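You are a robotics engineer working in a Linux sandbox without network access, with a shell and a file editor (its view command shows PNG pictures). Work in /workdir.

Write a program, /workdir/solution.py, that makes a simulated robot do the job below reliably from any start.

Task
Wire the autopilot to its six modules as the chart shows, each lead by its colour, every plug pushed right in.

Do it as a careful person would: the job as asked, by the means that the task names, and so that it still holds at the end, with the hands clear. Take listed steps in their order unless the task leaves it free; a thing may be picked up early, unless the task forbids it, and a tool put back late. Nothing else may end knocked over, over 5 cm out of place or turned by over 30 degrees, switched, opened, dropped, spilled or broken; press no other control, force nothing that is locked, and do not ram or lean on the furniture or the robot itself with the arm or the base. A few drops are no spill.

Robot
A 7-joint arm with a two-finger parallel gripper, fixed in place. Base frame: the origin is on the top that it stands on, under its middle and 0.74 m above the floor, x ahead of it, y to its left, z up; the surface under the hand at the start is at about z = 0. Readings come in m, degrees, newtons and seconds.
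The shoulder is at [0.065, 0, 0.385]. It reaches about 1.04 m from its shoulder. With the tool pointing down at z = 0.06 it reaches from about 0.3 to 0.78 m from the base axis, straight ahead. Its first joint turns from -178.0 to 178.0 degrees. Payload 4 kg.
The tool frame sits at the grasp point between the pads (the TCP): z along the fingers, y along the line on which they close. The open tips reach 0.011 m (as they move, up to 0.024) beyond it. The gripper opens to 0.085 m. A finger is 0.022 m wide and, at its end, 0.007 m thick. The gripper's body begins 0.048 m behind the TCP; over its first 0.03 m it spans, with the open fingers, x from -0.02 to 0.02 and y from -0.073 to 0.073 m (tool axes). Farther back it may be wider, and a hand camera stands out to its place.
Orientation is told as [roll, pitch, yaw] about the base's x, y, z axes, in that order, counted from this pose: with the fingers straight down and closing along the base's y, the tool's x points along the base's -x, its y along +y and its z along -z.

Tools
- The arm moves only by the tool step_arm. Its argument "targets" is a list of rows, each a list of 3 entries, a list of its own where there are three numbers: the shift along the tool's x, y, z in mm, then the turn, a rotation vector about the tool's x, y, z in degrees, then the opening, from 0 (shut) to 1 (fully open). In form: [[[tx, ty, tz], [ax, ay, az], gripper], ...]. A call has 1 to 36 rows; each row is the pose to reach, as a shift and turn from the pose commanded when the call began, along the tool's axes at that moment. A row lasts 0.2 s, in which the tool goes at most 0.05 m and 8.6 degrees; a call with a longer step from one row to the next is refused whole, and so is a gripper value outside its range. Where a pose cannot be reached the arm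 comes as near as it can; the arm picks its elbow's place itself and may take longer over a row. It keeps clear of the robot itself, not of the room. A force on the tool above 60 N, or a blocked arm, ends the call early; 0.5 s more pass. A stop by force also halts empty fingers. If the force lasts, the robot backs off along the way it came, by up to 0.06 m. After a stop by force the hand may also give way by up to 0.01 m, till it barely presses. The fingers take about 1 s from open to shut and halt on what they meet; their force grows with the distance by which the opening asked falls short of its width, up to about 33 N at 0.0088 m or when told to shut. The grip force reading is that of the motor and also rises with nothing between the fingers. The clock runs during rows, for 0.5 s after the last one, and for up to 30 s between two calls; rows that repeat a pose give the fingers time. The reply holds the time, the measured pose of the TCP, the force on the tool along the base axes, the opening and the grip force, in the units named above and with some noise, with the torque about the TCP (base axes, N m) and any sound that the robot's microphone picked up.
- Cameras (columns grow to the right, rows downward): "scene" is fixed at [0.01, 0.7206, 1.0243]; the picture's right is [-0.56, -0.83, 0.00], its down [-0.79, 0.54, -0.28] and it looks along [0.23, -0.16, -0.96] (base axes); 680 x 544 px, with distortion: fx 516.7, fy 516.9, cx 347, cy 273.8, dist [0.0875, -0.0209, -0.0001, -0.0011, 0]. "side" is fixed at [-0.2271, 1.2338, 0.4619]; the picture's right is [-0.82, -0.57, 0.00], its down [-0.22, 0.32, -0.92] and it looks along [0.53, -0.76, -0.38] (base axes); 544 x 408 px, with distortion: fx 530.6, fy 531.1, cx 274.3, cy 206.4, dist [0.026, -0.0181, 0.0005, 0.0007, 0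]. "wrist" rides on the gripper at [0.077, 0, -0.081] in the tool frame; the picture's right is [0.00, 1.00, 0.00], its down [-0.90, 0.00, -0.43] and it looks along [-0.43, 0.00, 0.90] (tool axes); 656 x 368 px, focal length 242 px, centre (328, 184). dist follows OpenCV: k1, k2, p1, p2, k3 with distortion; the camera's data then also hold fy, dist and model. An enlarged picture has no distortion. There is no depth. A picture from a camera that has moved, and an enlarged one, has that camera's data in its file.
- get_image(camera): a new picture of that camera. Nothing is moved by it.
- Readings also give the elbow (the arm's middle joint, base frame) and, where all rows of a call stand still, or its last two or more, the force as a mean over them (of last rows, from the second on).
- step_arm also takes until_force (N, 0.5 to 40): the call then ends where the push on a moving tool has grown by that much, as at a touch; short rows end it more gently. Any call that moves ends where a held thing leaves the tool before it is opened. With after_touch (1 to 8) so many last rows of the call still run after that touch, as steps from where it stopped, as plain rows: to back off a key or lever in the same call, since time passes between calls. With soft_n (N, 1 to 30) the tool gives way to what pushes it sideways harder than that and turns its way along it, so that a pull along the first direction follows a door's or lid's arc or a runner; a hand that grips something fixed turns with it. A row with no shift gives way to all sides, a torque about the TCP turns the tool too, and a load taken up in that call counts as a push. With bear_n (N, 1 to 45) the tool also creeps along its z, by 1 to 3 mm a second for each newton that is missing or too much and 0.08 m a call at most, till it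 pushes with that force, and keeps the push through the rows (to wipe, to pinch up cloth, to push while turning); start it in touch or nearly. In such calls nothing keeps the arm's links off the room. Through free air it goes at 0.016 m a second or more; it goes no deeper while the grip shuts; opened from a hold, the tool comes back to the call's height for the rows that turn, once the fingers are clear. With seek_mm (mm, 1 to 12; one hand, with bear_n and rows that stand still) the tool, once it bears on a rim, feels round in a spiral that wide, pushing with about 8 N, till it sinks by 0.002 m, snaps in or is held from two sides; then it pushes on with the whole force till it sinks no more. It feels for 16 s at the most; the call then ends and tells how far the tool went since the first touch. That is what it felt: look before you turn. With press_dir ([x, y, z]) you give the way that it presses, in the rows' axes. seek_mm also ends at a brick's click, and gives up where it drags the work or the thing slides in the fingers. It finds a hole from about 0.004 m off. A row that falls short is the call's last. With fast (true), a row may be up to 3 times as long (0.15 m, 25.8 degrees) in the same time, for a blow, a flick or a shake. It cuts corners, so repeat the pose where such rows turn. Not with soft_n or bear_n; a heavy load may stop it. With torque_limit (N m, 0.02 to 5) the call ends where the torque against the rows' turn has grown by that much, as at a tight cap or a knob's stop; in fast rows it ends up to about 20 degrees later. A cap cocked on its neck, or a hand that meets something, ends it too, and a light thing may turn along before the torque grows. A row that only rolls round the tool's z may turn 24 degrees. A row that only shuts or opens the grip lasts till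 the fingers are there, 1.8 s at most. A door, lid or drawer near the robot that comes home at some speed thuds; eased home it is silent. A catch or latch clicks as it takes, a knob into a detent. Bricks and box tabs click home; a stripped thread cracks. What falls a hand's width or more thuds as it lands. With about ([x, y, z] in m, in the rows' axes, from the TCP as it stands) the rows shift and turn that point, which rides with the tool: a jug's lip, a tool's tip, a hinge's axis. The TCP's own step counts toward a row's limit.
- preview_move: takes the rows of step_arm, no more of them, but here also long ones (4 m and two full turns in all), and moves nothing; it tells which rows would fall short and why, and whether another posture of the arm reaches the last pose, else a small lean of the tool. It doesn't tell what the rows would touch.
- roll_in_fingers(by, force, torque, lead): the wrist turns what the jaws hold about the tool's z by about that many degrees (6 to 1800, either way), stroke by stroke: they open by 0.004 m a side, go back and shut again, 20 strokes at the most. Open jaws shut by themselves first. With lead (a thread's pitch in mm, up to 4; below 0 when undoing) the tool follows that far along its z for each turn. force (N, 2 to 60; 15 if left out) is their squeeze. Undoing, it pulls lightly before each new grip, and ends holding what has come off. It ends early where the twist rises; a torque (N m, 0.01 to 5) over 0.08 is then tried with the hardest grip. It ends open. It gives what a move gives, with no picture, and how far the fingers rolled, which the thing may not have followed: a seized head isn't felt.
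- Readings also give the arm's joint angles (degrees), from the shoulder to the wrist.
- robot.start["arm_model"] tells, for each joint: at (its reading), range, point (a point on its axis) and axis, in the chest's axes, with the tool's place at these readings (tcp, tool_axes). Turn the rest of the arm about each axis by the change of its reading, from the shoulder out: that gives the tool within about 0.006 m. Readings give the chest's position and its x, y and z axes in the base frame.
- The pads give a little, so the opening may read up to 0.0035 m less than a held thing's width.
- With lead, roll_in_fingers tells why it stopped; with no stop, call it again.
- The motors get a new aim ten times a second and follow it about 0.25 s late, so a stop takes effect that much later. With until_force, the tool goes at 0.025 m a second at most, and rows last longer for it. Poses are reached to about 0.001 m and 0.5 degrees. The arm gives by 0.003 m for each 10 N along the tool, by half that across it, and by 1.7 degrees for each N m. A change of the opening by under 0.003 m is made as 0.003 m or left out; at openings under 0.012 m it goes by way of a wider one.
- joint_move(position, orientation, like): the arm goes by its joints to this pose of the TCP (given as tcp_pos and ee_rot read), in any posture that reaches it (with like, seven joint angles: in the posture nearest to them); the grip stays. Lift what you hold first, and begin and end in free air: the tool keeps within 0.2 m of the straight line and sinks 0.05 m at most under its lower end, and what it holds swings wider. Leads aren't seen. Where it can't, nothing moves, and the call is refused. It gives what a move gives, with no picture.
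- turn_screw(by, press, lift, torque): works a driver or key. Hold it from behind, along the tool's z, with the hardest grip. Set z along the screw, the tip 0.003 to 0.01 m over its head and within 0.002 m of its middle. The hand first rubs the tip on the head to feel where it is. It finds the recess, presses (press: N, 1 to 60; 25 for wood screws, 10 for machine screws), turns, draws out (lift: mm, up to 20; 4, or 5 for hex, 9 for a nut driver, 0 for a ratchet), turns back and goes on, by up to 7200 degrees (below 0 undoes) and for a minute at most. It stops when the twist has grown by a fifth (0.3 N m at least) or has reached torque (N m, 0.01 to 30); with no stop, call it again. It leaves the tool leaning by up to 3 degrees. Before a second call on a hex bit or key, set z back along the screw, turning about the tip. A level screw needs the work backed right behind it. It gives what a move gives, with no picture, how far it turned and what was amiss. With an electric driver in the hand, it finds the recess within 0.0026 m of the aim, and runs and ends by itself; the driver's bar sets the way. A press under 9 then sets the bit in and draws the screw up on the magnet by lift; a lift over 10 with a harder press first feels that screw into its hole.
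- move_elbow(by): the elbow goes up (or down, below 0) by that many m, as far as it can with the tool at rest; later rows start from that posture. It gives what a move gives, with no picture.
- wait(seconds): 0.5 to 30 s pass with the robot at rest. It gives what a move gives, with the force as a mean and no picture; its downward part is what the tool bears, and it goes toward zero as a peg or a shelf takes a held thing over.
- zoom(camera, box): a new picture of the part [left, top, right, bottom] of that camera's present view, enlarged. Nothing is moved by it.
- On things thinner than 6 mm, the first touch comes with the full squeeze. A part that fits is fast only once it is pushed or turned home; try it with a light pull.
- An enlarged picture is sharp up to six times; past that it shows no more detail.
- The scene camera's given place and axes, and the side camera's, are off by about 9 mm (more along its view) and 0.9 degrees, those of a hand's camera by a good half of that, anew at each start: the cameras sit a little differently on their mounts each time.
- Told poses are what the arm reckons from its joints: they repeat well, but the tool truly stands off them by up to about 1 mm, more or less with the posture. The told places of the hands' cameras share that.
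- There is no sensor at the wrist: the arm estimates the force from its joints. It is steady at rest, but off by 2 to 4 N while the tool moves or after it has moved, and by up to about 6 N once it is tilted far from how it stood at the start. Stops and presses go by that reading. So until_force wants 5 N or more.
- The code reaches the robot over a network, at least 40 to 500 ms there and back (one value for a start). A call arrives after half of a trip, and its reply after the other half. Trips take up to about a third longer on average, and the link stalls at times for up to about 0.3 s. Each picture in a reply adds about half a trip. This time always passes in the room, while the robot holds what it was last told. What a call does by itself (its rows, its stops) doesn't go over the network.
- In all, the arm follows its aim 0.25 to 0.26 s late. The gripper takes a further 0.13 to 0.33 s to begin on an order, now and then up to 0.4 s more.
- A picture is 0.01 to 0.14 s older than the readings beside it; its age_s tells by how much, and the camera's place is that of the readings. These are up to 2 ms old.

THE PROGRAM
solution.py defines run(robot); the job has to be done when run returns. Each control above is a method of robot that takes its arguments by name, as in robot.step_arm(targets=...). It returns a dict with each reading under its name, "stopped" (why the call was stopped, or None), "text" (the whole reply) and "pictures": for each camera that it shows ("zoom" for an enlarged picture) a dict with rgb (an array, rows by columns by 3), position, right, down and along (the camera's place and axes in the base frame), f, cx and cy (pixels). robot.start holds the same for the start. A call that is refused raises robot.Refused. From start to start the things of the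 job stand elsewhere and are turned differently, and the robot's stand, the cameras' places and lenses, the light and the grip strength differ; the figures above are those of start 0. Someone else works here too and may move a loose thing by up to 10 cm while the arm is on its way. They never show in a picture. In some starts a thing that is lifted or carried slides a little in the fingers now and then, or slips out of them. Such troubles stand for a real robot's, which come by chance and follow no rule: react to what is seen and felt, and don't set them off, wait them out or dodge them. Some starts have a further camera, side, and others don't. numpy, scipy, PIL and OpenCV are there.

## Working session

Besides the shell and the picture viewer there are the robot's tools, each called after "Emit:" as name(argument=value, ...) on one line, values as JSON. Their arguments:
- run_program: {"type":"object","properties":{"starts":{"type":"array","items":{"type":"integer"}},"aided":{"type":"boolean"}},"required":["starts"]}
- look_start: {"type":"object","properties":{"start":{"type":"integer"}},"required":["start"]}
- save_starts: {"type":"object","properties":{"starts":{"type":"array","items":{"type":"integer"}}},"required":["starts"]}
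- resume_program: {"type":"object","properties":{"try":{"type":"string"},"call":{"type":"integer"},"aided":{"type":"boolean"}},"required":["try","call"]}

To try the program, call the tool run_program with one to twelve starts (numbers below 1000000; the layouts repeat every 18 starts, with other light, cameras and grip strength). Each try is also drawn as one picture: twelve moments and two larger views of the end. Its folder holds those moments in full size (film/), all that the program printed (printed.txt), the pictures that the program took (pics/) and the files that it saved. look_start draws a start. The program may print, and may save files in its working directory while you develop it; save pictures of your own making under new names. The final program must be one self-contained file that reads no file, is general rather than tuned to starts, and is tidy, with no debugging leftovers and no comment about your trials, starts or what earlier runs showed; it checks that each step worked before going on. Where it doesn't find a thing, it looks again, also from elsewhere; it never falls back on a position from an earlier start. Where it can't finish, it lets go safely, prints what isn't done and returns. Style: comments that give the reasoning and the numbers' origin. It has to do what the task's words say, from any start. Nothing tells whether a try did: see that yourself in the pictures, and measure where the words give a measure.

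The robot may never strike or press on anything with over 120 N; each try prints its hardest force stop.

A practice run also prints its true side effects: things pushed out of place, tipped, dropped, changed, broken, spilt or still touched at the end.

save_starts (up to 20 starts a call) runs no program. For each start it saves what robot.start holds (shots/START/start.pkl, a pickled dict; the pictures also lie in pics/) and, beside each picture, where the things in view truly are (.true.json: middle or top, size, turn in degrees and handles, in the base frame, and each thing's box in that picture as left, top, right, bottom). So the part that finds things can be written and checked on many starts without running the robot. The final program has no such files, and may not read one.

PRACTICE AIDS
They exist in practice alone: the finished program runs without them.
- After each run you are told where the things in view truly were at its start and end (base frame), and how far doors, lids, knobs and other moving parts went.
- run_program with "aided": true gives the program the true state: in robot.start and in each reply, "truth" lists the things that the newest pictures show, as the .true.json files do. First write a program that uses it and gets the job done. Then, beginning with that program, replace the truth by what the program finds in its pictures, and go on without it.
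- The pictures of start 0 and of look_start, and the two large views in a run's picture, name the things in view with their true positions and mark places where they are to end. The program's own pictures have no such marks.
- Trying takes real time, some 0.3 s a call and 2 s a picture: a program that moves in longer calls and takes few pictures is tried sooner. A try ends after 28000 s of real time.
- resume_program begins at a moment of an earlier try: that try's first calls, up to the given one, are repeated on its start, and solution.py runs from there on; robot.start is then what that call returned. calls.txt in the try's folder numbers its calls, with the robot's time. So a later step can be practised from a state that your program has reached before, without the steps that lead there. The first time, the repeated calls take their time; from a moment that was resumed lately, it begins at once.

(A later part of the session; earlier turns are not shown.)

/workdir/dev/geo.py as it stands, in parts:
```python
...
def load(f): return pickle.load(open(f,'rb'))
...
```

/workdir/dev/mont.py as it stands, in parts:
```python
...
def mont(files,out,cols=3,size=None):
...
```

```bash
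cd /workdir; mkdir -p src; cat > src/a_core.py <<'EOF'
import numpy as np
import cv2
from scipy.optimize import least_squares
from scipy.spatial.transform import Rotation

UP = np.array([0.0, 0.0, 1.0])


class Trouble(Exception):
    """A step did not work; the caller looks again or gives up."""


def vec(*numbers):
    return np.array(numbers, float)


def turn(rotvec):
    return Rotation.from_rotvec(rotvec, degrees=True).as_matrix()


def attitude(heading, lean=(0.0, 0.0)):
    """Axes that point to a heading and are then tipped about a level axis."""
    return turn([lean[0], lean[1], 0.0]) @ turn([0.0, 0.0, heading])


def heading_and_lean(axes):
    hinge = np.cross(UP, axes[:, 2])
    sine = np.linalg.norm(hinge)
    lean = hinge / max(sine, 1e-9) * np.degrees(np.arctan2(sine, axes[2, 2]))
    return bearing((turn(-lean) @ axes)[:, 0]), lean[:2]


def bearing(v):
    return float(np.degrees(np.arctan2(v[1], v[0])))


def wrap(angle):
    return (angle + 180.0) % 360.0 - 180.0


def ramp(x, zero, one):
    return np.clip((x - zero) / (one - zero), 0.0, 1.0)


class Pose:
    """A place with three axes (the columns of `axes`)."""

    def __init__(self, place, axes):
        self.place, self.axes = np.array(place, float), np.array(axes, float)

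    def at(self, points):
        return np.asarray(points, float) @ self.axes.T + self.place

    def local(self, points):
        return (np.asarray(points, float) - self.place) @ self.axes

    def inverse(self):
        return Pose(-self.place @ self.axes, self.axes.T)

    def __mul__(self, other):
        return Pose(self.at(other.place), self.axes @ other.axes)

    def shifted(self, x=0.0, y=0.0, z=0.0):
        return Pose(self.at([x, y, z]), self.axes)

    def raised(self, by):
        return Pose(self.place + by * UP, self.axes)

    @property
    def heading(self):
        return heading_and_lean(self.axes)[0]

    @property
    def tilt(self):
        return float(np.degrees(np.arccos(np.clip(self.axes[2, 2], -1, 1))))


# ------------------------------------------------------------------ the arm

# The "hand" frame is the tool frame turned so that x points away from the wrist
# camera and z up along the fingers: with a plug in the grip, x is its nose.
TOOL_IN_HAND = np.diag([-1.0, 1.0, -1.0])
FULL_OPENING = 85.0
TIP = 24.0            # nearly shut finger tips reach this far past the TCP
ROW_DEGREES = 8.0     # just under the 8.6 degrees that a row may turn
MAX_ROWS = 36


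class Arm:
    def __init__(self, robot):
        self.robot = robot
        self.reading = robot.start
        self.opening = min(FULL_OPENING, self.width)
        model = robot.start["arm_model"]
        joints = 1000 * np.array(model["point"])
        self.shoulder = 1000 * np.array(robot.start["chest position"]) + joints[1]
        self.hand_length = np.linalg.norm(1000 * np.array(model["tcp"]) - joints[5])
        # 8 mm short of the stretched arm leaves the elbow bent by about 17 degrees.
        self.span = (np.linalg.norm(joints[3] - joints[1])
                     + np.linalg.norm(joints[5] - joints[3]) - 8.0)

    @property
    def pose(self):
        rpy = Rotation.from_euler("xyz", self.reading["ee_rot"], degrees=True)
        return Pose(1000 * np.array(self.reading["tcp_pos"]), rpy.as_matrix())

    @property
    def width(self):
        return 1000 * self.reading["grip_width"]

    @property
    def force(self):
        return np.array(self.reading.get("mean force", self.reading["contact_force"]))

    def step(self, shifts, turns=None, **options):
        """One call; shifts and turns are in the hand's axes, from the pose last commanded."""
        turns = np.zeros((len(shifts), 3)) if turns is None else turns
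        grip = self.opening / FULL_OPENING
        rows = [[(TOOL_IN_HAND @ s).tolist(), (TOOL_IN_HAND @ t).tolist(), grip]
                for s, t in zip(shifts, turns)]
        self.reading = self.robot.step_arm(targets=rows, **options)
        return self.reading

    def grip(self, opening):
        self.opening = opening
        self.step(np.zeros((1, 3)))
        return self.width

    def reaches(self, pose):
        wrist = pose.at([0, 0, self.hand_length]) - self.shoulder
        return np.linalg.norm(wrist) <= self.span

    def within_reach(self, place, heading, ahead=(0.0, 0.0, 0.0)):
        """The most upright hand pose whose point `ahead` is at `place`."""
        out = place - self.shoulder
        hinge = vec(out[1], -out[0]) / np.hypot(out[0], out[1])
        for lean in np.arange(0.0, 50.0, 0.5):
            pose = Pose(place, attitude(heading, lean * hinge)).shifted(*-np.array(ahead))
            if self.reaches(pose):
                break
        return pose

    def _winding(self, place, heading, near):
        """The heading against the bearing from the shoulder, as the last joint feels it."""
        return near + wrap(heading - bearing(place - self.shoulder) - near)

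    def _rows(self, goals, pace):
        start = self.pose
        place, (heading, lean) = start.place, heading_and_lean(start.axes)
        # The last joint reads about 180 + winding, so windings from -360 to 0 are in
        # its range; the elbow's swing adds some 25 degrees at either end.
        winding = self._winding(place, heading, self.reading["joint angles"][6] - 180.0)
        rows = []
        for goal in goals:
            to_heading, to_lean = heading_and_lean(goal.axes)
            to_winding = self._winding(goal.place, to_heading, winding)
            if not -380.0 < to_winding < 20.0:
                to_winding = self._winding(goal.place, to_heading, -180.0)
            swing = to_winding - winding + wrap(
                bearing(goal.place - self.shoulder) - bearing(place - self.shoulder))
            count = int(max(np.linalg.norm(goal.place - place) / pace,
                            np.hypot(swing, np.linalg.norm(to_lean - lean)) / ROW_DEGREES)) + 1
            for t in np.arange(1, count + 1) / count:
                rows.append(Pose(place + t * (goal.place - place),
                                 attitude(heading + t * swing, lean + t * (to_lean - lean))))
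            place, heading, lean, winding = goal.place, to_heading, to_lean, to_winding
        return rows

    def move(self, *goals, pace=40.0, opening=None, **options):
        """Go through the poses, `pace` mm a row. False if a force or a block ended it."""
        if opening is not None:
            self.opening = opening
        rows, origin = self._rows(goals, pace), self.pose
        while rows:
            # A row's turn is a rotation vector, which is unambiguous below half a turn.
            part = [origin.inverse() * row for row in rows[:MAX_ROWS]]
            turns = Rotation.from_matrix([row.axes for row in part]).as_rotvec(degrees=True)
            count = int(np.cumprod(np.linalg.norm(turns, axis=1) < 170).sum())
            if self.step([row.place for row in part[:count]], turns[:count], **options)["stopped"]:
                return False
            origin, rows = rows[count - 1], rows[count:]
        return True

    def go(self, *goals, **options):
        """A move through free air, which has to arrive."""
        if not self.move(*goals, **options):
            raise Trouble("the arm was stopped: %s" % self.reading["stopped"])
        if np.linalg.norm(self.pose.place - goals[-1].place) > 8.0:
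            raise Trouble("the arm fell short of its goal")

    def settle(self, goal, within=0.25):
        """Trim away the millimetre or so by which a move misses."""
        for _ in range(3):
            if np.linalg.norm(self.pose.place - goal.place) < within:
                break
            self.move(goal)


# ------------------------------------------------------------------ pictures

CAMERA = vec(-77.0, 0.0, 81.0)   # the wrist camera in the hand frame


class View:
    """A picture with its camera; `mount` corrects the told place and axes."""

    def __init__(self, picture, mount=None):
        self.rgb = np.asarray(picture["rgb"], np.float32)
        self.told = Pose(1000 * np.array(picture["position"]),
                         np.c_[picture["right"], picture["down"], picture["along"]])
        self.focal = vec(picture["f"], picture.get("fy", picture["f"]))
        self.centre = vec(picture["cx"], picture["cy"])
        self.dist = picture.get("dist")
        self.mount(np.zeros(6) if mount is None else mount)

    def mount(self, error):
        self.camera = self.told * Pose(error[:3], turn(error[3:]))
        return self

    def project(self, points):
        q = self.camera.local(points)
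        xy = q[..., :2] / np.maximum(q[..., 2:], 1e-3)
        if self.dist is not None:
            # Only the radial terms matter here, and they only hold inside the picture.
            r2 = np.minimum((xy ** 2).sum(-1, keepdims=True), 1.5)
            xy = xy * (1 + self.dist[0] * r2 + self.dist[1] * r2 ** 2)
        return xy * self.focal + self.centre

    def shows(self, points, margin=0.0):
        uv, size = self.project(points), self.rgb.shape[1::-1]
        return ((uv >= margin) & (uv <= np.array(size) - 1 - margin)).all(-1)

    def sample(self, points, image=None):
        """The picture at a two-dimensional array of points in the room."""
        uv = np.clip(self.project(points), -1e4, 1e4).astype(np.float32)
        return cv2.remap(self.rgb if image is None else image, uv, None, cv2.INTER_LINEAR)

    def pixels_per_mm(self, point):
        return self.focal[0] / self.camera.local(point)[2]


def grid(pose, xs, ys):
    """Points of a pose's x-y plane, with x along the columns and y along the rows."""
    x, y = np.meshgrid(xs, ys)
    return pose.at(np.dstack([x, y, np.zeros_like(x)]))


class Eye:
    """The wrist camera, with the error of its mount once that has been measured."""

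    def __init__(self, robot, arm):
        self.robot, self.arm = robot, arm
        self.error = np.zeros(6)
        first = View(robot.start["pictures"]["wrist"])
        self.whole = first
        self.in_hand = arm.pose.inverse() * first.told

    def look(self, camera="wrist"):
        picture = self.robot.get_image(camera=camera)["pictures"][camera]
        return View(picture, self.error if camera == "wrist" else None)

    def zoom(self, point, across):
        """An enlargement about a point, some `across` mm wide there."""
        self.whole.told = self.arm.pose * self.in_hand
        self.whole.mount(self.error)
        size = np.array(self.whole.rgb.shape[1::-1], float)
        share = np.clip(across * self.whole.pixels_per_mm(point) / size[0], 1 / 6, 1.0)
        corner = np.clip(self.whole.project(point) - share * size / 2, 0, size - share * size)
        box = [int(round(v)) for v in (*corner, *(corner + share * size))]
        return View(self.robot.zoom(camera="wrist", box=box)["pictures"]["zoom"], self.error)
EOF
cat > src/b_rig.py <<'EOF'


# ------------------------------------------------------------------ colours

# Hue (middle, half width) and the saturation from which a colour counts; the
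# wooden top has hue 38 and saturation 0.5, so yellow has to be stricter.
HUES = {"red": (0, 16, 0.45), "yellow": (50, 10, 0.6), "green": (125, 32, 0.3),
        "teal": (177, 18, 0.3), "blue": (220, 22, 0.4), "purple": (280, 26, 0.3)}


def hsv(rgb):
    return cv2.split(cv2.cvtColor(np.ascontiguousarray(rgb / 255, np.float32), cv2.COLOR_RGB2HSV))


def colour_map(rgb, name):
    """How much each pixel looks like a named colour, from 0 to 1."""
    hue, saturation, value = hsv(rgb)
    if name == "dark":
        return ramp(value, 0.42, 0.28) * ramp(value, 0.0, 0.02)
    if name == "grey":
        return ramp(saturation, 0.2, 0.1) * ramp(value, 0.3, 0.45)
    middle, half, least = HUES[name]
    return (ramp(np.abs(wrap(hue - middle)), half + 5, half - 3)
            * ramp(saturation, least - 0.08, least + 0.08) * ramp(value, 0.04, 0.1))


# ------------------------------------------------------------------ the rig

# The rig's own dimensions, triangulated from wrist pictures. Its frame: x towards
# the autopilot, y to the left, z = 0 at the height of the sockets.
PLATE_Z, MAT_Z, TABLE_Z = -14.0, -22.0, -26.0
PORTS = ["TELEM", "RC IN", "CAM", "I2C", "GPS port", "MOTOR"]
MODULES = {"GPS": (45, 1), "MODEM": (-10, 1), "RANGE": (-65, 1),
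           "RECEIVER": (45, -1), "ESC": (-10, -1), "CAMERA": (-65, -1)}
# A socket's pose: the middle of its mouth, x pointing in.
SOCKETS = {name: Pose([86.8, 72.6 - 29.04 * k, 0], attitude(0)) for k, name in enumerate(PORTS)}
SOCKETS.update({name: Pose([x, 117.6 * side, 0], attitude(90 * side))
                for name, (x, side) in MODULES.items()})
# What the rig looks like from above: colour, x, y, weight.
RIG_LOOKS = ([("red", 45, -139, 3), ("green", -10, -139, 3), ("dark", -65, -139, 1),
              ("blue", -10, 139, 3), ("teal", -65, 139, 3)]
             + [("dark", 110, y, 0.6) for y in (-75, -38, 0, 38, 75)]
             + [("grey", x, y, 0.3) for x in (-70, -10, 55) for y in (-80, 0, 80)]
             + [("grey", 105, y, 0.5) for y in (-130, 130)])
SOCKET_HEIGHT = 30.0   # over the robot's top; only a first guess, it is measured later


def search_rig(view, middle, half, headings, cell):
    """The best match of the rig's looks in a picture: its pose and a score up to 1."""
    steps = np.arange(-half - 200, half + 200, cell)
    top = view.sample(grid(Pose([*middle[:2], SOCKET_HEIGHT + 12], np.eye(3)), steps, steps))
    box = int(30 / cell) | 1
    maps = {name: cv2.blur(colour_map(top, name), (box, box)) for name, *_ in RIG_LOOKS}
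    rim, best = int(200 / cell), (0.0, None)
    inner = len(steps) - 2 * rim
    for heading in headings:
        axes = attitude(heading)
        score = np.zeros((inner, inner), np.float32)
        for name, x, y, weight in RIG_LOOKS:
            i, j = np.rint((axes @ vec(x, y, 0))[:2] / cell).astype(int) + rim
            score += weight * maps[name][j:j + inner, i:i + inner]
        j, i = np.unravel_index(score.argmax(), score.shape)
        if score[j, i] > best[0]:
            place = [middle[0] + steps[i + rim], middle[1] + steps[j + rim], SOCKET_HEIGHT]
            best = (score[j, i], Pose(place, axes))
    return best[1], best[0] / sum(look[3] for look in RIG_LOOKS)


def find_socket(view, socket, radius):
    """The pixel of a socket's middle, by matching its face seen square on, or None."""
    sight = socket.local(view.camera.place)
    if -sight[0] < 0.25 * np.linalg.norm(sight) or not view.shows(socket.place):
        return None
    cell = 0.2
    # A pale bezel round a grey chamfer of 11.7 x 6.2 mm and a black hole of 10.3 x 4.8 mm.
    xs, ys = np.arange(-42, 43) * cell, np.arange(-27, 28) * cell

    def box(width, height):
        return np.outer(ramp(height / 2 - np.abs(ys), -cell / 2, cell / 2),
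                        ramp(width / 2 - np.abs(xs), -cell / 2, cell / 2))

    pattern = (1 - 0.45 * box(11.7, 6.2) - 0.55 * box(10.3, 4.8)).astype(np.float32)
    face = Pose(socket.place, socket.axes[:, [1, 2, 0]])
    n = int(radius / cell)
    seen = view.sample(grid(face, np.arange(-42 - n, 43 + n) * cell,
                            np.arange(-27 - n, 28 + n) * cell)).mean(2)
    match = cv2.matchTemplate(seen, cv2.GaussianBlur(pattern, (0, 0), 1.0), cv2.TM_CCOEFF_NORMED)
    j, i = np.unravel_index(match.argmax(), match.shape)
    if match[j, i] < 0.92 or not (0 < i < 2 * n and 0 < j < 2 * n):
        return None

    def summit(a, b, c):
        return 0.5 * (a - c) / min(a - 2 * b + c, -1e-9)

    found = face.at([(i - n + summit(*match[j, i - 1:i + 2])) * cell,
                     (j - n + summit(*match[j - 1:j + 2, i])) * cell, 0])
    return view.project(found) if view.shows(face.local(found) * 0 + found, 8) else None


def sightings(view, rig, radius):
    found = {name: find_socket(view, rig * socket, radius) for name, socket in SOCKETS.items()}
    return {name: pixel for name, pixel in found.items() if pixel is not None}


def misfit(view, points, pixels):
    """How far, in mm, points lie off the rays of their pixels."""
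    return ((view.project(points) - pixels) / view.focal * view.camera.local(points)[:, 2:]).ravel()


def adjust(shots, rig, error, height=None):
    """Fit the rig's pose and the camera's mount to sockets seen from several poses.

    Each picture may be shifted a little, as the arm truly stands off its told pose.
    """
    def residuals(x):
        pose = Pose(x[6:9], attitude(x[9]))
        out = [x[:3] / 5.0, x[3:6] / 0.6, (x[6:10] - guess) / [30, 30, 10, 5], x[10:] / 0.25]
        if height is not None:
            out.append([(x[8] - height) / 0.2])
        for k, (view, seen) in enumerate(shots):
            points = pose.at([SOCKETS[name].place for name in seen]) + x[10 + 3 * k:13 + 3 * k]
            out.append(misfit(view.mount(x[:6]), points, np.array(list(seen.values()))) / 0.15)
        return np.concatenate(out)

    guess = vec(*rig.place, rig.heading)
    fit = least_squares(residuals, np.r_[error, guess, np.zeros(3 * len(shots))], loss="soft_l1")
    residuals(fit.x)
    return Pose(fit.x[6:9], attitude(fit.x[9])), fit.x[:6], fit
EOF
cat > tmp/t2.py <<'EOF'
import pickle,json,time
exec(open('src/a_core.py').read()+open('src/b_rig.py').read())
np.set_printoptions(precision=1,suppress=True,linewidth=200)
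for i in range(18):
    s=pickle.load(open(f'shots/{i}/start.pkl','rb'))
    t=json.load(open(f'shots/{i}/pics/000_scene.true.json'))['things']
    r=[x['centre'] for x in t if x['name']=='red plug'];g=[x['centre'] for x in t if x['name']=='green plug']
    c=np.mean(r+g,0)*1000; h=bearing(np.mean(r,0)-np.mean(g,0))-90
    out=[]
    for cam in ('scene','side','wrist'):
        t0=time.time()
        rig,sc=search_rig(View(s['pictures'][cam]),vec(300,0,0),800,np.arange(0,360,3),5.0)
        out.append(f"{cam} {sc:.2f} {(rig.place-c)[:2] if rig else None} {wrap(rig.heading-h) if rig else 0:.1f}")
    print(i,c,round(h,1),out,round(time.time()-t0,2))
EOF
python3 tmp/t2.py
```

```text
0 [283. 509.  14.] 2.1 ['scene 0.60 [22. -9.] -2.1', 'side 0.78 [-33.  46.] 0.9', 'wrist 0.61 [-8. -4.] 0.9'] 0.34
1 [521.5 104.   14. ] -44.9 ['scene 0.65 [ 8.5 11. ] -3.1', 'side 0.80 [ 8.5 46. ] -0.1', 'wrist 0.63 [-16.5   1. ] -0.1'] 0.46
2 [296.5 437.5  14. ] 0.7 ['scene 0.68 [-6.5 -7.5] -0.7', 'side 0.76 [-6.5 27.5] -0.7', 'wrist 0.65 [-16.5  -7.5] -0.7'] 0.32
3 [293.5 442.5  14. ] 0.9 ['scene 0.54 [6.5 7.5] -0.9', 'side 0.78 [-33.5  27.5] 2.1', 'wrist 0.59 [-8.5 -2.5] -3.9'] 0.38
4 [299.5 400.   14. ] 0.0 ['scene 0.67 [15.5 10. ] -3.0', 'side 0.72 [-4.5 10. ] 0.0', 'wrist 0.44 [260.5  15. ] -3.0'] 0.31
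5 [299.5 450.   14. ] 0.0 ['scene 0.68 [ 0.5 20. ] 0.0', 'side 0.80 [-9.5 20. ] 0.0', 'wrist 0.50 [295.5   5. ] -12.0'] 0.44
6 [515.2 119.5  14. ] -46.9 ['scene 0.60 [ -5.2 -14.5] -4.1', 'side 0.60 [-0.2  5.5] -4.1', 'wrist 0.60 [ -0.2 -19.5] -1.1'] 0.4
7 [289.5 454.5  14. ] -0.2 ['scene 0.63 [-9.5 10.5] 0.2', 'side 0.78 [-24.5  10.5] 0.2', 'wrist 0.61 [-9.5 -9.5] -2.8'] 0.44
8 [ 530.8 -185.    14. ] 45.0 ['scene 0.65 [-20.8   0. ] -3.0', 'side 0.75 [  9.2 -35. ] 3.0', 'wrist 0.61 [-0.8 20. ] 0.0'] 0.4
9 [287.  385.2  14. ] 1.3 ['scene 0.69 [ -2.  -10.2] 1.7', 'side 0.71 [-22.   24.8] -1.3', 'wrist 0.65 [ -2.  -10.2] -1.3'] 0.32
10 [288.  451.3  14. ] 1.0 ['scene 0.65 [-8.   3.7] -4.0', 'side 0.78 [-18.   23.7] -1.0', 'wrist 0.48 [277.   28.7] -4.0'] 0.4
11 [290.2 359.5  14. ] 1.7 ['scene 0.65 [-10.2  -9.5] -1.7', 'side 0.79 [-35.2  35.5] 1.3', 'wrist 0.57 [-15.2   5.5] 4.3'] 0.36
12 [298. 446.  14.] 0.4 ['scene 0.51 [-3. -6.] -3.4', 'side 0.78 [-8. 19.] -0.4', 'wrist 0.66 [-3.  4.] -0.4'] 0.36
13 [278.  402.5  14. ] -0.1 ['scene 0.68 [-3.   2.5] -2.9', 'side 0.79 [-13.   37.5] 0.1', 'wrist 0.45 [272.   97.5] -2.9'] 0.39
14 [523.2 101.   14. ] -44.9 ['scene 0.67 [11.8 14. ] -3.1', 'side 0.70 [ 1.8 19. ] -3.1', 'wrist 0.58 [  1.8 -11. ] -0.1'] 0.53
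15 [502.8 179.   14. ] -42.8 ['scene 0.66 [-2.8  1. ] -2.2', 'side 0.77 [-2.8 26. ] -2.2', 'wrist 0.56 [ 2.2 -9. ] 0.8'] 0.34
16 [299.5 500.   14. ] 0.0 ['scene 0.64 [-4.5 10. ] -3.0', 'side 0.74 [-4.5 20. ] 0.0', 'wrist 0.67 [0.5 0. ] 0.0'] 0.41
17 [299.5 500.   14. ] 0.0 ['scene 0.60 [-24.5   5. ] -3.0', 'side 0.78 [-29.5  50. ] 0.0', 'wrist 0.42 [-19.5   5. ] -3.0'] 0.41
```

```bash
cd /workdir; cat > dev/dbg.py <<'EOF'


import pickle as _pk
_LOG=[]
def dump(name,**k):
    _pk.dump(k,open(name+'.pkl','wb'))
def vd(view):
    return dict(rgb=view.rgb.astype(np.uint8),told=(view.told.place,view.told.axes),cam=(view.camera.place,view.camera.axes),focal=view.focal,centre=view.centre)
np.set_printoptions(precision=2,suppress=True,linewidth=200)
EOF
cat > dev/e5.py <<'EOF'
def run(robot):
    arm=Arm(robot); eye=Eye(robot,arm)
    rig,sc=search_rig(View(robot.start['pictures']['scene']),vec(300,0,0),800,np.arange(0,360,3),5.0)
    here=arm.pose
    arm.go(here.raised(max(0,340-here.place[2])),Pose(rig.at([10,0,310]),rig.axes),rig.shifted(10,0,200))
    v=eye.look()
    rig,sc=search_rig(v,rig.place,60,rig.heading+np.arange(-8,8.1,1),2.0)
    print('coarse',rig.place,rig.heading,sc)
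    shots=[]
    def shot(x,y,z,h,pitch,at,across,radius):
        nonlocal rig
        pose=rig*Pose([x,y,z],attitude(h)@turn([0,pitch,0]))
        arm.go(pose)
        v=eye.zoom(rig.at(at),across)
        seen=sightings(v,rig,radius)
        if seen: shots.append((v,seen))
        rig,eye.error,fit=adjust(shots,rig,eye.error)
        print(list(seen),rig.place,round(rig.heading,2),eye.error,round(fit.cost,1),arm.reading['joint angles'],arm.reading['time_s'])
    shot(70,0,75,0,0,[87,0,0],220,12)
    shot(30,0,45,0,-25,[87,0,0],200,5)
    shot(-10,-100,70,-90,0,[-10,-117,0],180,12)
    shot(-10,-60,50,-90,-25,[-10,-117,0],180,5)
    shot(-10,100,85,90,0,[-10,117,0],180,8)
    shot(-10,60,50,90,-25,[-10,117,0],180,5)
    arm.go(rig*Pose([-10,0,30],attitude(90)),opening=20)
    arm.go(rig*Pose([-10,0,30],attitude(90)).raised(-14))
    arm.move(rig*Pose([-10,0,0],attitude(90)),pace=1.0,until_force=5)
    print('touch',arm.pose.place[2]-TIP,arm.force,arm.reading['stopped'],arm.reading['time_s'])
    arm.go(rig*Pose([-10,0,150],attitude(90)),opening=85)
    k=0
    for y in (215,-215,-267,267,320,-320):
        cands=[(rig*Pose([116,y,-17],attitude(0))),(rig*Pose([-116,y,-17],attitude(180)))]
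        def cost(c):
            r=np.hypot(*(c.place-arm.shoulder)[:2]); return max(0,r-700)+max(0,350-r)*3
        c=min(cands,key=cost)
        arm.go(arm.pose.raised(max(0,170-arm.pose.place[2])))
        for j,(dx,dy,dz) in enumerate([(60,0,100),(10,55,60),(10,-55,60)]):
            if j==0:
                p=arm.within_reach(c.at([dx,dy,dz]),c.heading); arm.go(arm.within_reach(c.at([dx,dy,150]),c.heading),p)
                v=eye.zoom(c.place,260)
            else:
                p=arm.within_reach(c.at([dx,dy,dz]),c.heading); arm.go(p)
                v=eye.zoom(c.place,80)
            print(y,j,round(p.tilt,1),arm.pose.place-p.place,arm.reading['joint angles'],arm.reading['time_s'])
            dump(f'p{k:02d}',view=vd(v),c=(c.place,c.axes),rig=(rig.place,rig.axes),y=y,j=j); k+=1
    arm.go(arm.within_reach(arm.pose.place+[0,0,100],arm.pose.heading),rig.shifted(10,0,250))
    dump('over',view=vd(eye.look()),rig=(rig.place,rig.axes))
EOF
cat src/a_core.py src/b_rig.py dev/dbg.py dev/e5.py > solution.py
```

```text
(no output)
```

Emit:
run_program(starts=[0,8,11,6])

```text
start 0: the program ran to its end; ended at 89 s after 66 calls; force stops 0; side effects: none; picture: runs/006_start0/film.png
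truly, at the start (base frame, m): red signal lead middle [0.272, 0.828, 0.011]; red plug middle [0.391, 0.833, 0.014], turned 92.0 degrees; red plug middle [0.152, 0.825, 0.014], turned 92.0 degrees; yellow signal lead middle [0.291, 0.294, 0.011]; yellow plug middle [0.41, 0.298, 0.014], turned 92.0 degrees; yellow plug middle [0.171, 0.29, 0.014], turned 92.0 degrees; blue signal lead middle [0.275, 0.723, 0.011]; blue plug middle [0.395, 0.728, 0.014], turned 92.0 degrees; blue plug middle [0.156, 0.72, 0.014], turned 92.0 degrees; green signal lead middle [0.294, 0.189, 0.011]; green plug middle [0.414, 0.193, 0.014], turned 92.0 degrees; green plug middle [0.175, 0.185, 0.014], turned 92.0 degrees; white signal lead middle [0.292, 0.242, 0.011]; white plug middle [0.412, 0.246, 0.014], turned 92.0 degrees; white plug middle [0.173, 0.238, 0.014], turned 92.0 degrees; purple signal lead middle [0.274, 0.776, 0.011]
truly, at the end (base frame, m): red signal lead middle [0.272, 0.828, 0.011]; red plug middle [0.391, 0.833, 0.014], turned 92.0 degrees; red plug middle [0.152, 0.825, 0.014], turned 92.0 degrees; yellow signal lead middle [0.291, 0.294, 0.011]; yellow plug middle [0.41, 0.298, 0.014], turned 92.0 degrees; yellow plug middle [0.171, 0.29, 0.014], turned 92.0 degrees; blue signal lead middle [0.275, 0.723, 0.011]; blue plug middle [0.395, 0.728, 0.014], turned 92.0 degrees; blue plug middle [0.156, 0.72, 0.014], turned 92.0 degrees; green signal lead middle [0.294, 0.189, 0.011]; green plug middle [0.414, 0.193, 0.014], turned 92.0 degrees; green plug middle [0.175, 0.185, 0.014], turned 92.0 degrees; white signal lead middle [0.292, 0.242, 0.011]; white plug middle [0.412, 0.246, 0.014], turned 92.0 degrees; white plug middle [0.173, 0.238, 0.014],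 turned 92.0 degrees; purple signal lead middle [0.274, 0.776, 0.011]
32.86] 2.02 [-0.02 -0.32  0.61  0.02  0.07  0.07] 0.2 [56.0, 56.5, -7.3, 74.5, 8.0, 49.5, 114.8] 5.2
['TELEM', 'RC IN', 'CAM', 'I2C', 'GPS port', 'MOTOR'] [283.41 508.49  29.24] 1.91 [-0.34 -3.74  2.72  0.19  0.06  0.16] 1.6 [85.7, 56.5, 16.5, 91.0, 21.8, 28.9, 85.8] 7.0
['RECEIVER', 'ESC', 'CAMERA'] [282.92 508.84  29.01] 1.94 [-0.04 -4.66  2.7   0.07  0.09  0.15] 1.8 [71.8, 46.0, 14.8, 104.2, -19.9, 32.2, 47.6] 10.2
['RECEIVER', 'ESC', 'CAMERA'] [282.87 508.7   29.41] 1.89 [-0.18 -4.42  2.33  0.08  0.07  0.2 ] 2.2 [80.7, 65.9, 23.2, 67.2, -10.9, 72.8, 31.0] 12.0
['GPS', 'MODEM', 'RANGE'] [283.09 508.72  29.53] 1.84 [-0.   -4.48  2.38  0.    0.06  0.24] 3.4 [91.7, 70.7, 56.0, 59.4, -54.9, 73.5, -131.5] 18.3
['GPS', 'MODEM', 'RANGE'] [283.15 508.85  30.07] 1.9 [ 0.06 -4.15  1.95  0.03  0.09  0.19] 5.0 [83.0, 56.7, 30.7, 99.3, -88.7, 34.0, -78.3] 20.3
touch 17.099999999999994 [-2.1  0.7  3.6] stopped in row 9: the force on the tool changed by as much as was asked; the commanded pose now lies on the row's line, as far along as the tool got 25.4
215 0 0.0 [0.07 0.69 0.33] [92.5, 78.0, 34.0, 23.8, -33.6, 82.3, -77.3] 31.6
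215 1 0.0 [-0.72 -0.39  0.33] [93.8, 71.8, 34.2, 50.1, -36.0, 66.3, -63.6] 33.1
215 2 10.0 [ 1.01 -0.63 -1.27] [88.3, 83.2, 34.8, 19.6, -36.1, 70.8, -75.2] 34.8
-215 0 0.0 [0.64 0.62 0.43] [29.1, 48.4, -11.6, 93.8, 13.5, 39.2, 134.6] 42.6
-215 1 0.0 [-0.37 -0.8  -1.07] [38.7, 52.3, -9.7, 95.5, 14.0, 33.4, 125.4] 44.1
-215 2 0.0 [0.3  0.54 2.03] [27.9, 47.4, -8.9, 109.4, 15.8, 24.2, 133.5] 45.6
-267 0 0.0 [-0.48  0.09 -0.87] [23.4, 46.2, -12.0, 99.9, 15.1, 35.5, 137.7] 48.6
-267 1 0.0 [-0.29 -0.43  0.03] [33.8, 49.8, -9.6, 102.5, 15.7, 29.0, 128.0] 50.1
-267 2 0.0 [ 0.58 -0.49 -0.17] [21.2, 46.4, -9.2, 114.3, 18.9, 20.5, 136.5] 51.6
267 0 8.5 [-0.71 -0.68  1.03] [92.3, 79.5, 35.9, 20.5, -36.6, 75.2, -78.1] 61.1
267 1 0.0 [-0.8   0.04  0.43] [88.5, 81.5, 34.9, 23.1, -35.4, 79.5, -73.4] 62.7
267 2 20.0 [-0.17  0.2   0.23] [88.3, 84.6, 33.7, 18.2, -36.7, 60.7, -75.3] 64.3
320 0 18.5 [ 0.54  0.35 -1.27] [92.7, 80.8, 36.4, 20.3, -38.5, 64.1, -78.3] 67.3
320 1 9.0 [-1.15  0.87  0.73] [87.7, 84.0, 35.7, 16.8, -36.9, 73.7, -75.6] 69.5
320 2 31.0 [-1.31 -0.47  0.83] [89.2, 85.9, 33.4, 19.9, -39.0, 46.8, -73.6] 71.1
-320 0 0.0 [-2.03 -1.14 -1.97] [9.0, 46.9, -24.8, 104.7, 31.6, 35.6, 128.5] 81.2
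-320 1 0.0 [-0.64 -0.76  0.23] [20.9, 49.6, -20.2, 108.7, 34.1, 27.7, 116.9] 82.6
-320 2 0.0 [0.52 0.88 0.03] [8.8, 46.6, -16.9, 117.8, 36.5, 20.6, 126.8] 85.0

start 8: the program ran to its end; ended at 101 s after 70 calls; force stops 0; side effects: none; picture: runs/006_start8/film.png
truly, at the start (base frame, m): red signal lead middle [0.305, 0.041, 0.011]; red plug middle [0.389, 0.126, 0.014], turned 135.0 degrees; red plug middle [0.22, -0.043, 0.014], turned 135.0 degrees; yellow signal lead middle [0.683, -0.337, 0.011]; yellow plug middle [0.767, -0.253, 0.014], turned 135.0 degrees; yellow plug middle [0.598, -0.422, 0.014], turned 135.0 degrees; blue signal lead middle [0.379, -0.033, 0.011]; blue plug middle [0.464, 0.052, 0.014], turned 135.0 degrees; blue plug middle [0.294, -0.117, 0.014], turned 135.0 degrees; green signal lead middle [0.757, -0.412, 0.011]; green plug middle [0.842, -0.327, 0.014], turned 135.0 degrees; green plug middle [0.672, -0.496, 0.014], turned 135.0 degrees; white signal lead middle [0.72, -0.374, 0.011]; white plug middle [0.804, -0.29, 0.014], turned 135.0 degrees; white plug middle [0.635, -0.458, 0.014], turned 135.0 degrees; purple signal lead middle [0.342, 0.004, 0.011]
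truly, at the end (base frame, m): red signal lead middle [0.305, 0.041, 0.011]; red plug middle [0.389, 0.126, 0.014], turned 135.0 degrees; red plug middle [0.22, -0.043, 0.014], turned 135.0 degrees; yellow signal lead middle [0.683, -0.337, 0.011]; yellow plug middle [0.767, -0.253, 0.014], turned 135.0 degrees; yellow plug middle [0.598, -0.422, 0.014], turned 135.0 degrees; blue signal lead middle [0.379, -0.033, 0.011]; blue plug middle [0.464, 0.052, 0.014], turned 135.0 degrees; blue plug middle [0.294, -0.117, 0.014], turned 135.0 degrees; green signal lead middle [0.757, -0.412, 0.011]; green plug middle [0.842, -0.327, 0.014], turned 135.0 degrees; green plug middle [0.672, -0.496, 0.014], turned 135.0 degrees; white signal lead middle [0.72, -0.374, 0.011]; white plug middle [0.804, -0.29, 0.014], turned 135.0 degrees; white plug middle [0.635, -0.458, 0.014], turned 135.0 degrees; purple signal lead middle [0.342, 0.004, 0.011]
[ 0.03 -0.27  0.22  0.   -0.17 -0.04] 0.4 [1.6, 53.6, 29.0, 87.9, -32.5, 47.0, -99.1] 12.0
['RC IN', 'CAM', 'I2C', 'GPS port'] [ 529.21 -183.01   30.15] 44.7 [-0.16 -2.88 -0.29  0.15 -0.11 -0.72] 1.0 [-35.5, 52.8, -4.8, 102.0, -48.8, 27.7, -59.0] 13.6
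['RECEIVER', 'ESC', 'CAMERA'] [ 530.59 -185.04   30.17] 44.73 [-2.51 -3.29 -0.46  0.11 -0.11 -0.73] 1.2 [-5.7, 63.1, 42.9, 74.3, -44.8, 59.7, -170.2] 16.7
['RECEIVER', 'ESC', 'CAMERA'] [ 530.35 -185.41   31.18] 44.58 [-2.88 -2.74 -1.46  0.21 -0.09 -0.61] 5.8 [-16.7, 50.2, 3.4, 108.4, 97.9, 8.4, 57.1] 28.2
['GPS', 'MODEM', 'RANGE'] [ 530.2  -185.57   31.07] 44.61 [-2.91 -2.96 -1.49  0.21 -0.08 -0.63] 6.0 [-16.8, 40.1, 0.7, 113.3, -1.1, 26.6, -27.6] 34.2
['GPS', 'MODEM', 'RANGE'] [ 530.22 -185.41   31.38] 44.73 [-2.92 -2.49 -1.68  0.3   0.   -0.74] 7.4 [-28.3, 59.8, -5.1, 79.5, -4.6, 64.8, -17.5] 35.9
touch 17.5 [ 0.6 -1.4  2.5] stopped in row 10: the force on the tool changed by as much as was asked; the commanded pose now lies on the row's line, as far along as the tool got 40.8
215 0 0.0 [ 1.44  0.31 -0.28] [27.0, 44.9, 23.3, 105.5, -28.6, 35.6, -121.6] 46.2
215 1 0.0 [-0.73  0.12  0.12] [25.5, 44.8, 15.6, 120.1, -34.8, 19.3, -116.0] 47.6
215 2 0.0 [0.86 0.47 0.92] [14.7, 48.8, 19.2, 106.9, -30.6, 29.6, -110.0] 49.6
-215 0 0.0 [-0.08 -0.68  0.42] [-50.1, 69.2, -22.2, 45.2, 22.3, 68.4, 78.0] 57.6
-215 1 1.5 [-0.11  0.81 -0.08] [-41.5, 84.8, -21.2, 14.3, 21.3, 80.6, 81.3] 59.1
-215 2 0.0 [-1.1  -0.64  0.72] [-47.2, 65.1, -20.2, 63.7, 22.7, 54.5, 69.3] 60.6
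-267 0 0.5 [ 0.32  0.17 -0.58] [-45.2, 81.6, -19.8, 14.3, 19.7, 84.6, 85.2] 63.8
-267 1 11.0 [0.3  0.65 0.02] [-41.4, 85.8, -19.1, 12.6, 19.7, 71.6, 81.8] 65.2
-267 2 0.0 [-0.79 -1.1  -0.38] [-45.8, 72.2, -21.1, 45.9, 22.3, 64.4, 74.3] 66.7
267 0 0.0 [2.24 0.56 0.52] [32.4, 42.9, 22.2, 110.2, -28.4, 32.6, -126.5] 74.2
267 1 0.0 [0.17 0.58 0.62] [30.7, 43.6, 12.9, 124.4, -36.1, 15.4, -121.6] 75.4
267 2 0.0 [ 0.25 -0.47 -0.38] [18.3, 46.7, 16.3, 113.6, -31.0, 24.2, -113.5] 76.6
320 0 0.0 [-0.76 -0.19 -0.18] [38.9, 41.2, 21.3, 114.9, -29.0, 29.5, -132.0] 79.5
320 1 0.0 [ 0.86 -0.48  0.02] [37.4, 43.0, 10.9, 127.5, -37.3, 12.5, -128.1] 80.8
320 2 0.0 [ 0.45 -0.83 -0.48] [22.7, 44.9, 13.0, 119.3, -29.5, 19.0, -120.5] 82.0
-320 0 10.0 [ 1.13  0.12 -0.28] [-45.1, 83.6, -26.1, 10.8, 26.9, 76.9, 85.1] 91.0
-320 1 21.5 [-0.1   0.91  0.32] [-43.0, 86.0, -25.3, 15.9, 27.1, 58.2, 80.2] 92.4
-320 2 0.5 [ 0.81 -0.84 -0.28] [-42.0, 84.5, -24.9, 15.5, 25.1, 80.5, 80.3] 93.6

start 11: the program crashed; ended at 1 s after 1 calls; force stops 0; side effects: none; picture: runs/006_start11/film.png
truly, at the start (base frame, m): red signal lead middle [0.281, 0.679, 0.011]; red plug middle [0.4, 0.683, 0.014], turned 92.0 degrees; red plug middle [0.162, 0.676, 0.014], turned 92.0 degrees; yellow signal lead middle [0.297, 0.144, 0.011]; yellow plug middle [0.416, 0.148, 0.014], turned 92.0 degrees; yellow plug middle [0.177, 0.141, 0.014], turned 92.0 degrees; blue signal lead middle [0.284, 0.573, 0.011]; blue plug middle [0.404, 0.578, 0.014], turned 92.0 degrees; blue plug middle [0.165, 0.571, 0.014], turned 92.0 degrees; green signal lead middle [0.3, 0.039, 0.011]; green plug middle [0.419, 0.043, 0.014], turned 92.0 degrees; green plug middle [0.18, 0.036, 0.014], turned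 92.0 degrees; white signal lead middle [0.298, 0.092, 0.011]; white plug middle [0.418, 0.096, 0.014], turned 92.0 degrees; white plug middle [0.179, 0.089, 0.014], turned 92.0 degrees; purple signal lead middle [0.283, 0.626, 0.011]
truly, at the end (base frame, m): red signal lead middle [0.281, 0.679, 0.011]; red plug middle [0.4, 0.683, 0.014], turned 92.0 degrees; red plug middle [0.162, 0.676, 0.014], turned 92.0 degrees; yellow signal lead middle [0.297, 0.144, 0.011]; yellow plug middle [0.416, 0.148, 0.014], turned 92.0 degrees; yellow plug middle [0.177, 0.141, 0.014], turned 92.0 degrees; blue signal lead middle [0.284, 0.573, 0.011]; blue plug middle [0.404, 0.578, 0.014], turned 92.0 degrees; blue plug middle [0.165, 0.571, 0.014], turned 92.0 degrees; green signal lead middle [0.3, 0.039, 0.011]; green plug middle [0.419, 0.043, 0.014], turned 92.0 degrees; green plug middle [0.18, 0.036, 0.014], turned 92.0 degrees; white signal lead middle [0.298, 0.092, 0.011]; white plug middle [0.418, 0.096, 0.014], turned 92.0 degrees; white plug middle [0.179, 0.089, 0.014], turned 92.0 degrees; purple signal lead middle [0.283, 0.626, 0.011]
Traceback (most recent call last):
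  File "solution.py", line 412, in run
    arm.go(here.raised(max(0,340-here.place[2])),Pose(rig.at([10,0,310]),rig.axes),rig.shifted(10,0,200))
    ~~~~~~^^^^^^^^^^^^^^^^^^^^^^^^^^^^^^^^^^^^^^^^^^^^^^^^^^^^^^^^^^^^^^^^^^^^^^^^^^^^^^^^^^^^^^^^^^^^^^^
  File "solution.py", line 187, in go
    raise Trouble("the arm was stopped: %s" % self.reading["stopped"])
<run_path>.Trouble: the arm was stopped: stopped in row 1: the arm was blocked (arm near the robot's body); the commanded pose is now the measured one

start 6: the program ran to its end; ended at 99 s after 69 calls; force stops 0; side effects: none; picture: runs/006_start6/film.png
truly, at the start (base frame, m): red signal lead middle [0.749, 0.338, 0.011]; red plug middle [0.831, 0.251, 0.014], turned 43.0 degrees; red plug middle [0.667, 0.425, 0.014], turned 43.0 degrees; yellow signal lead middle [0.358, -0.027, 0.011]; yellow plug middle [0.44, -0.115, 0.014], turned 43.0 degrees; yellow plug middle [0.277, 0.06, 0.014], turned 43.0 degrees; blue signal lead middle [0.672, 0.266, 0.011]; blue plug middle [0.754, 0.179, 0.014], turned 43.0 degrees; blue plug middle [0.591, 0.354, 0.014], turned 43.0 degrees; green signal lead middle [0.281, -0.099, 0.011]; green plug middle [0.363, -0.186, 0.014], turned 43.0 degrees; green plug middle [0.2, -0.012, 0.014], turned 43.0 degrees; white signal lead middle [0.32, -0.063, 0.011]; white plug middle [0.402, -0.15, 0.014], turned 43.0 degrees; white plug middle [0.239, 0.024, 0.014], turned 43.0 degrees; purple signal lead middle [0.71, 0.302, 0.011]
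truly, at the end (base frame, m): red signal lead middle [0.749, 0.338, 0.011]; red plug middle [0.831, 0.251, 0.014], turned 43.0 degrees; red plug middle [0.667, 0.425, 0.014], turned 43.0 degrees; yellow signal lead middle [0.358, -0.027, 0.011]; yellow plug middle [0.44, -0.115, 0.014], turned 43.0 degrees; yellow plug middle [0.277, 0.06, 0.014], turned 43.0 degrees; blue signal lead middle [0.672, 0.266, 0.011]; blue plug middle [0.754, 0.179, 0.014], turned 43.0 degrees; blue plug middle [0.591, 0.354, 0.014], turned 43.0 degrees; green signal lead middle [0.281, -0.099, 0.011]; green plug middle [0.363, -0.186, 0.014], turned 43.0 degrees; green plug middle [0.2, -0.012, 0.014], turned 43.0 degrees; white signal lead middle [0.32, -0.063, 0.011]; white plug middle [0.402, -0.15, 0.014], turned 43.0 degrees; white plug middle [0.239, 0.024, 0.014], turned 43.0 degrees; purple signal lead middle [0.71, 0.302, 0.011]
24 -0.71 -0.02 -0.06 -0.  ] 0.2 [-11.7, 53.2, -32.1, 94.4, 38.1, 43.6, 92.6] 11.9
['RC IN', 'CAM', 'I2C', 'GPS port'] [511.16 117.35  31.24] -47.0 [ 0.34  0.67 -5.19 -0.09 -0.   -0.08] 1.5 [31.9, 50.9, 8.5, 110.7, 57.3, 20.5, 51.6] 13.7
['RECEIVER', 'ESC', 'CAMERA'] [515.11 119.3   31.58] -46.98 [ 4.43  1.93 -4.76 -0.04  0.04 -0.1 ] 2.3 [4.3, 40.4, -6.4, 120.4, 13.4, 19.9, 21.5] 16.9
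['RECEIVER', 'ESC', 'CAMERA'] [515.22 119.46  31.25] -46.92 [ 4.51  1.85 -4.44  0.03  0.08 -0.15] 3.1 [18.3, 56.1, -1.3, 88.8, 12.6, 58.8, 14.8] 18.5
['GPS', 'MODEM', 'RANGE'] [515.37 119.59  30.91] -46.9 [ 4.58  1.79 -4.29  0.11  0.09 -0.17] 3.6 [41.8, 57.2, 40.1, 83.1, -41.2, 55.1, -127.3] 25.2
['GPS', 'MODEM', 'RANGE'] [515.42 119.59  31.  ] -46.88 [ 4.6   1.82 -4.37  0.11  0.11 -0.19] 3.8 [-11.8, 55.1, -33.4, 114.3, -64.7, -12.3, -74.9] 28.3
touch 17.300000000000004 [-1.6  0.4  0.8] stopped in row 8: the force on the tool changed by as much as was asked; the commanded pose now lies on the row's line, as far along as the tool got 34.5
215 0 0.0 [ 0.33  0.39 -0.9 ] [47.3, 61.4, 19.8, 62.1, -20.1, 59.7, -74.0] 40.0
215 1 0.0 [ 0.51 -0.12  0.  ] [42.4, 59.3, 17.7, 76.4, -20.9, 47.5, -65.6] 41.4
215 2 0.0 [-0.49 -0.01 -0.2 ] [40.6, 73.6, 19.6, 40.2, -20.1, 68.6, -74.2] 42.7
-215 0 0.0 [ 1.33  1.03 -0.8 ] [-36.8, 46.2, -24.6, 105.4, 30.8, 35.2, 126.4] 50.3
-215 1 0.0 [-0.14 -0.96 -0.6 ] [-23.8, 49.3, -19.1, 108.8, 33.3, 27.7, 114.0] 51.6
-215 2 0.0 [-0.45  0.53  0.1 ] [-36.8, 45.9, -16.9, 119.9, 39.0, 19.2, 120.3] 53.1
-267 0 0.0 [-0.21 -0.03 -0.7 ] [-43.8, 44.9, -25.1, 109.4, 33.0, 33.3, 130.1] 56.0
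-267 1 0.0 [ 1.22 -0.22  0.3 ] [-29.6, 47.4, -18.1, 114.8, 36.2, 22.9, 116.0] 57.3
-267 2 0.0 [-0.69  0.07  0.  ] [-44.8, 45.5, -17.1, 122.5, 42.0, 18.1, 124.9] 58.6
267 0 0.0 [-2.12  1.95  1.1 ] [46.1, 68.6, 21.5, 44.5, -21.4, 69.5, -76.9] 66.2
267 1 0.0 [-0.35 -0.36 -0.3 ] [42.6, 64.8, 19.6, 62.7, -21.8, 55.5, -68.0] 67.6
267 2 3.5 [ 0.15 -0.45  0.  ] [38.7, 81.9, 21.5, 19.7, -21.5, 76.4, -78.5] 69.3
320 0 2.5 [-0.31  0.02  0.1 ] [42.4, 78.2, 20.5, 20.9, -20.5, 79.8, -81.9] 72.0
320 1 0.0 [ 0.76  0.71 -0.2 ] [41.4, 72.7, 21.4, 42.9, -22.2, 67.1, -72.5] 73.5
320 2 13.5 [-0.53 -0.97  0.2 ] [39.4, 81.8, 21.9, 21.7, -23.4, 64.8, -78.0] 74.9
-320 0 0.0 [-0.02 -0.   -1.  ] [0.4, 51.2, 52.4, 114.6, -58.5, 46.2, -139.6] 82.6
-320 1 0.0 [ 0.5   0.31 -0.2 ] [-45.3, 49.5, -30.3, 118.9, 56.5, 26.9, 104.5] 93.7
-320 2 0.0 [-1.3   0.09  1.3 ] [-61.3, 47.6, -28.3, 124.4, 61.1, 23.2, 115.5] 95.1
```

```bash
cd /workdir; ls runs; for d in $(ls -d runs/* | tail -4); do echo $d; head -8 $d/printed.txt; done
```

```text
002_start4
003_start4
004_start4
005_start4
006_start0
006_start11
006_start6
006_start8
runs/006_start0
coarse [285. 508.  30.] 0.0 0.7098578
['TELEM', 'RC IN', 'CAM', 'I2C', 'GPS port', 'MOTOR'] [286.08 508.79  32.86] 2.02 [-0.02 -0.32  0.61  0.02  0.07  0.07] 0.2 [56.0, 56.5, -7.3, 74.5, 8.0, 49.5, 114.8] 5.2
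['TELEM', 'RC IN', 'CAM', 'I2C', 'GPS port', 'MOTOR'] [283.41 508.49  29.24] 1.91 [-0.34 -3.74  2.72  0.19  0.06  0.16] 1.6 [85.7, 56.5, 16.5, 91.0, 21.8, 28.9, 85.8] 7.0
['RECEIVER', 'ESC', 'CAMERA'] [282.92 508.84  29.01] 1.94 [-0.04 -4.66  2.7   0.07  0.09  0.15] 1.8 [71.8, 46.0, 14.8, 104.2, -19.9, 32.2, 47.6] 10.2
['RECEIVER', 'ESC', 'CAMERA'] [282.87 508.7   29.41] 1.89 [-0.18 -4.42  2.33  0.08  0.07  0.2 ] 2.2 [80.7, 65.9, 23.2, 67.2, -10.9, 72.8, 31.0] 12.0
['GPS', 'MODEM', 'RANGE'] [283.09 508.72  29.53] 1.84 [-0.   -4.48  2.38  0.    0.06  0.24] 3.4 [91.7, 70.7, 56.0, 59.4, -54.9, 73.5, -131.5] 18.3
['GPS', 'MODEM', 'RANGE'] [283.15 508.85  30.07] 1.9 [ 0.06 -4.15  1.95  0.03  0.09  0.19] 5.0 [83.0, 56.7, 30.7, 99.3, -88.7, 34.0, -78.3] 20.3
touch 17.099999999999994 [-2.1  0.7  3.6] stopped in row 9: the force on the tool changed by as much as was asked; the commanded pose now lies on the row's line, as far along as the tool got 25.4
runs/006_start11
Traceback (most recent call last):
  File "solution.py", line 412, in run
    arm.go(here.raised(max(0,340-here.place[2])),Pose(rig.at([10,0,310]),rig.axes),rig.shifted(10,0,200))
    ~~~~~~^^^^^^^^^^^^^^^^^^^^^^^^^^^^^^^^^^^^^^^^^^^^^^^^^^^^^^^^^^^^^^^^^^^^^^^^^^^^^^^^^^^^^^^^^^^^^^^
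runs/006_start6
coarse [510. 119.  30.] -49.0 0.57637185
['TELEM', 'RC IN', 'CAM', 'I2C', 'GPS port', 'MOTOR'] [511.52 115.97  26.9 ] -47.08 [ 0.02  0.24 -0.71 -0.02 -0.06 -0.  ] 0.2 [-11.7, 53.2, -32.1, 94.4, 38.1, 43.6, 92.6] 11.9
['RC IN', 'CAM', 'I2C', 'GPS port'] [511.16 117.35  31.24] -47.0 [ 0.34  0.67 -5.19 -0.09 -0.   -0.08] 1.5 [31.9, 50.9, 8.5, 110.7, 57.3, 20.5, 51.6] 13.7
['RECEIVER', 'ESC', 'CAMERA'] [515.11 119.3   31.58] -46.98 [ 4.43  1.93 -4.76 -0.04  0.04 -0.1 ] 2.3 [4.3, 40.4, -6.4, 120.4, 13.4, 19.9, 21.5] 16.9
['RECEIVER', 'ESC', 'CAMERA'] [515.22 119.46  31.25] -46.92 [ 4.51  1.85 -4.44  0.03  0.08 -0.15] 3.1 [18.3, 56.1, -1.3, 88.8, 12.6, 58.8, 14.8] 18.5
['GPS', 'MODEM', 'RANGE'] [515.37 119.59  30.91] -46.9 [ 4.58  1.79 -4.29  0.11  0.09 -0.17] 3.6 [41.8, 57.2, 40.1, 83.1, -41.2, 55.1, -127.3] 25.2
['GPS', 'MODEM', 'RANGE'] [515.42 119.59  31.  ] -46.88 [ 4.6   1.82 -4.37  0.11  0.11 -0.19] 3.8 [-11.8, 55.1, -33.4, 114.3, -64.7, -12.3, -74.9] 28.3
touch 17.300000000000004 [-1.6  0.4  0.8] stopped in row 8: the force on the tool changed by as much as was asked; the commanded pose now lies on the row's line, as far along as the tool got 34.5
runs/006_start8
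coarse [ 526. -183.   30.] 40.99999999999999 0.663332
['TELEM', 'RC IN', 'CAM', 'I2C'] [ 530.84 -180.49   31.25] 43.97 [ 0.03 -0.27  0.22  0.   -0.17 -0.04] 0.4 [1.6, 53.6, 29.0, 87.9, -32.5, 47.0, -99.1] 12.0
['RC IN', 'CAM', 'I2C', 'GPS port'] [ 529.21 -183.01   30.15] 44.7 [-0.16 -2.88 -0.29  0.15 -0.11 -0.72] 1.0 [-35.5, 52.8, -4.8, 102.0, -48.8, 27.7, -59.0] 13.6
['RECEIVER', 'ESC', 'CAMERA'] [ 530.59 -185.04   30.17] 44.73 [-2.51 -3.29 -0.46  0.11 -0.11 -0.73] 1.2 [-5.7, 63.1, 42.9, 74.3, -44.8, 59.7, -170.2] 16.7
['RECEIVER', 'ESC', 'CAMERA'] [ 530.35 -185.41   31.18] 44.58 [-2.88 -2.74 -1.46  0.21 -0.09 -0.61] 5.8 [-16.7, 50.2, 3.4, 108.4, 97.9, 8.4, 57.1] 28.2
['GPS', 'MODEM', 'RANGE'] [ 530.2  -185.57   31.07] 44.61 [-2.91 -2.96 -1.49  0.21 -0.08 -0.63] 6.0 [-16.8, 40.1, 0.7, 113.3, -1.1, 26.6, -27.6] 34.2
['GPS', 'MODEM', 'RANGE'] [ 530.22 -185.41   31.38] 44.73 [-2.92 -2.49 -1.68  0.3   0.   -0.74] 7.4 [-28.3, 59.8, -5.1, 79.5, -4.6, 64.8, -17.5] 35.9
touch 17.5 [ 0.6 -1.4  2.5] stopped in row 10: the force on the tool changed by as much as was asked; the commanded pose now lies on the row's line, as far along as the tool got 40.8
```

```bash
cd /workdir; cat > tmp/m.py <<'EOF'
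import sys,pickle; sys.path.insert(0,'dev'); from mont import *
ims=[]
for st in (0,8,6):
    for k in (3,4,6,7,9,11,15,17):
        ims.append(pickle.load(open(f'runs/006_start{st}/p{k:02d}.pkl','rb'))['view']['rgb'][:,:,::-1])
mont(ims,'tmp/a.png',4,(492,276))
EOF
python3 tmp/m.py
```

```text
(no output)
```

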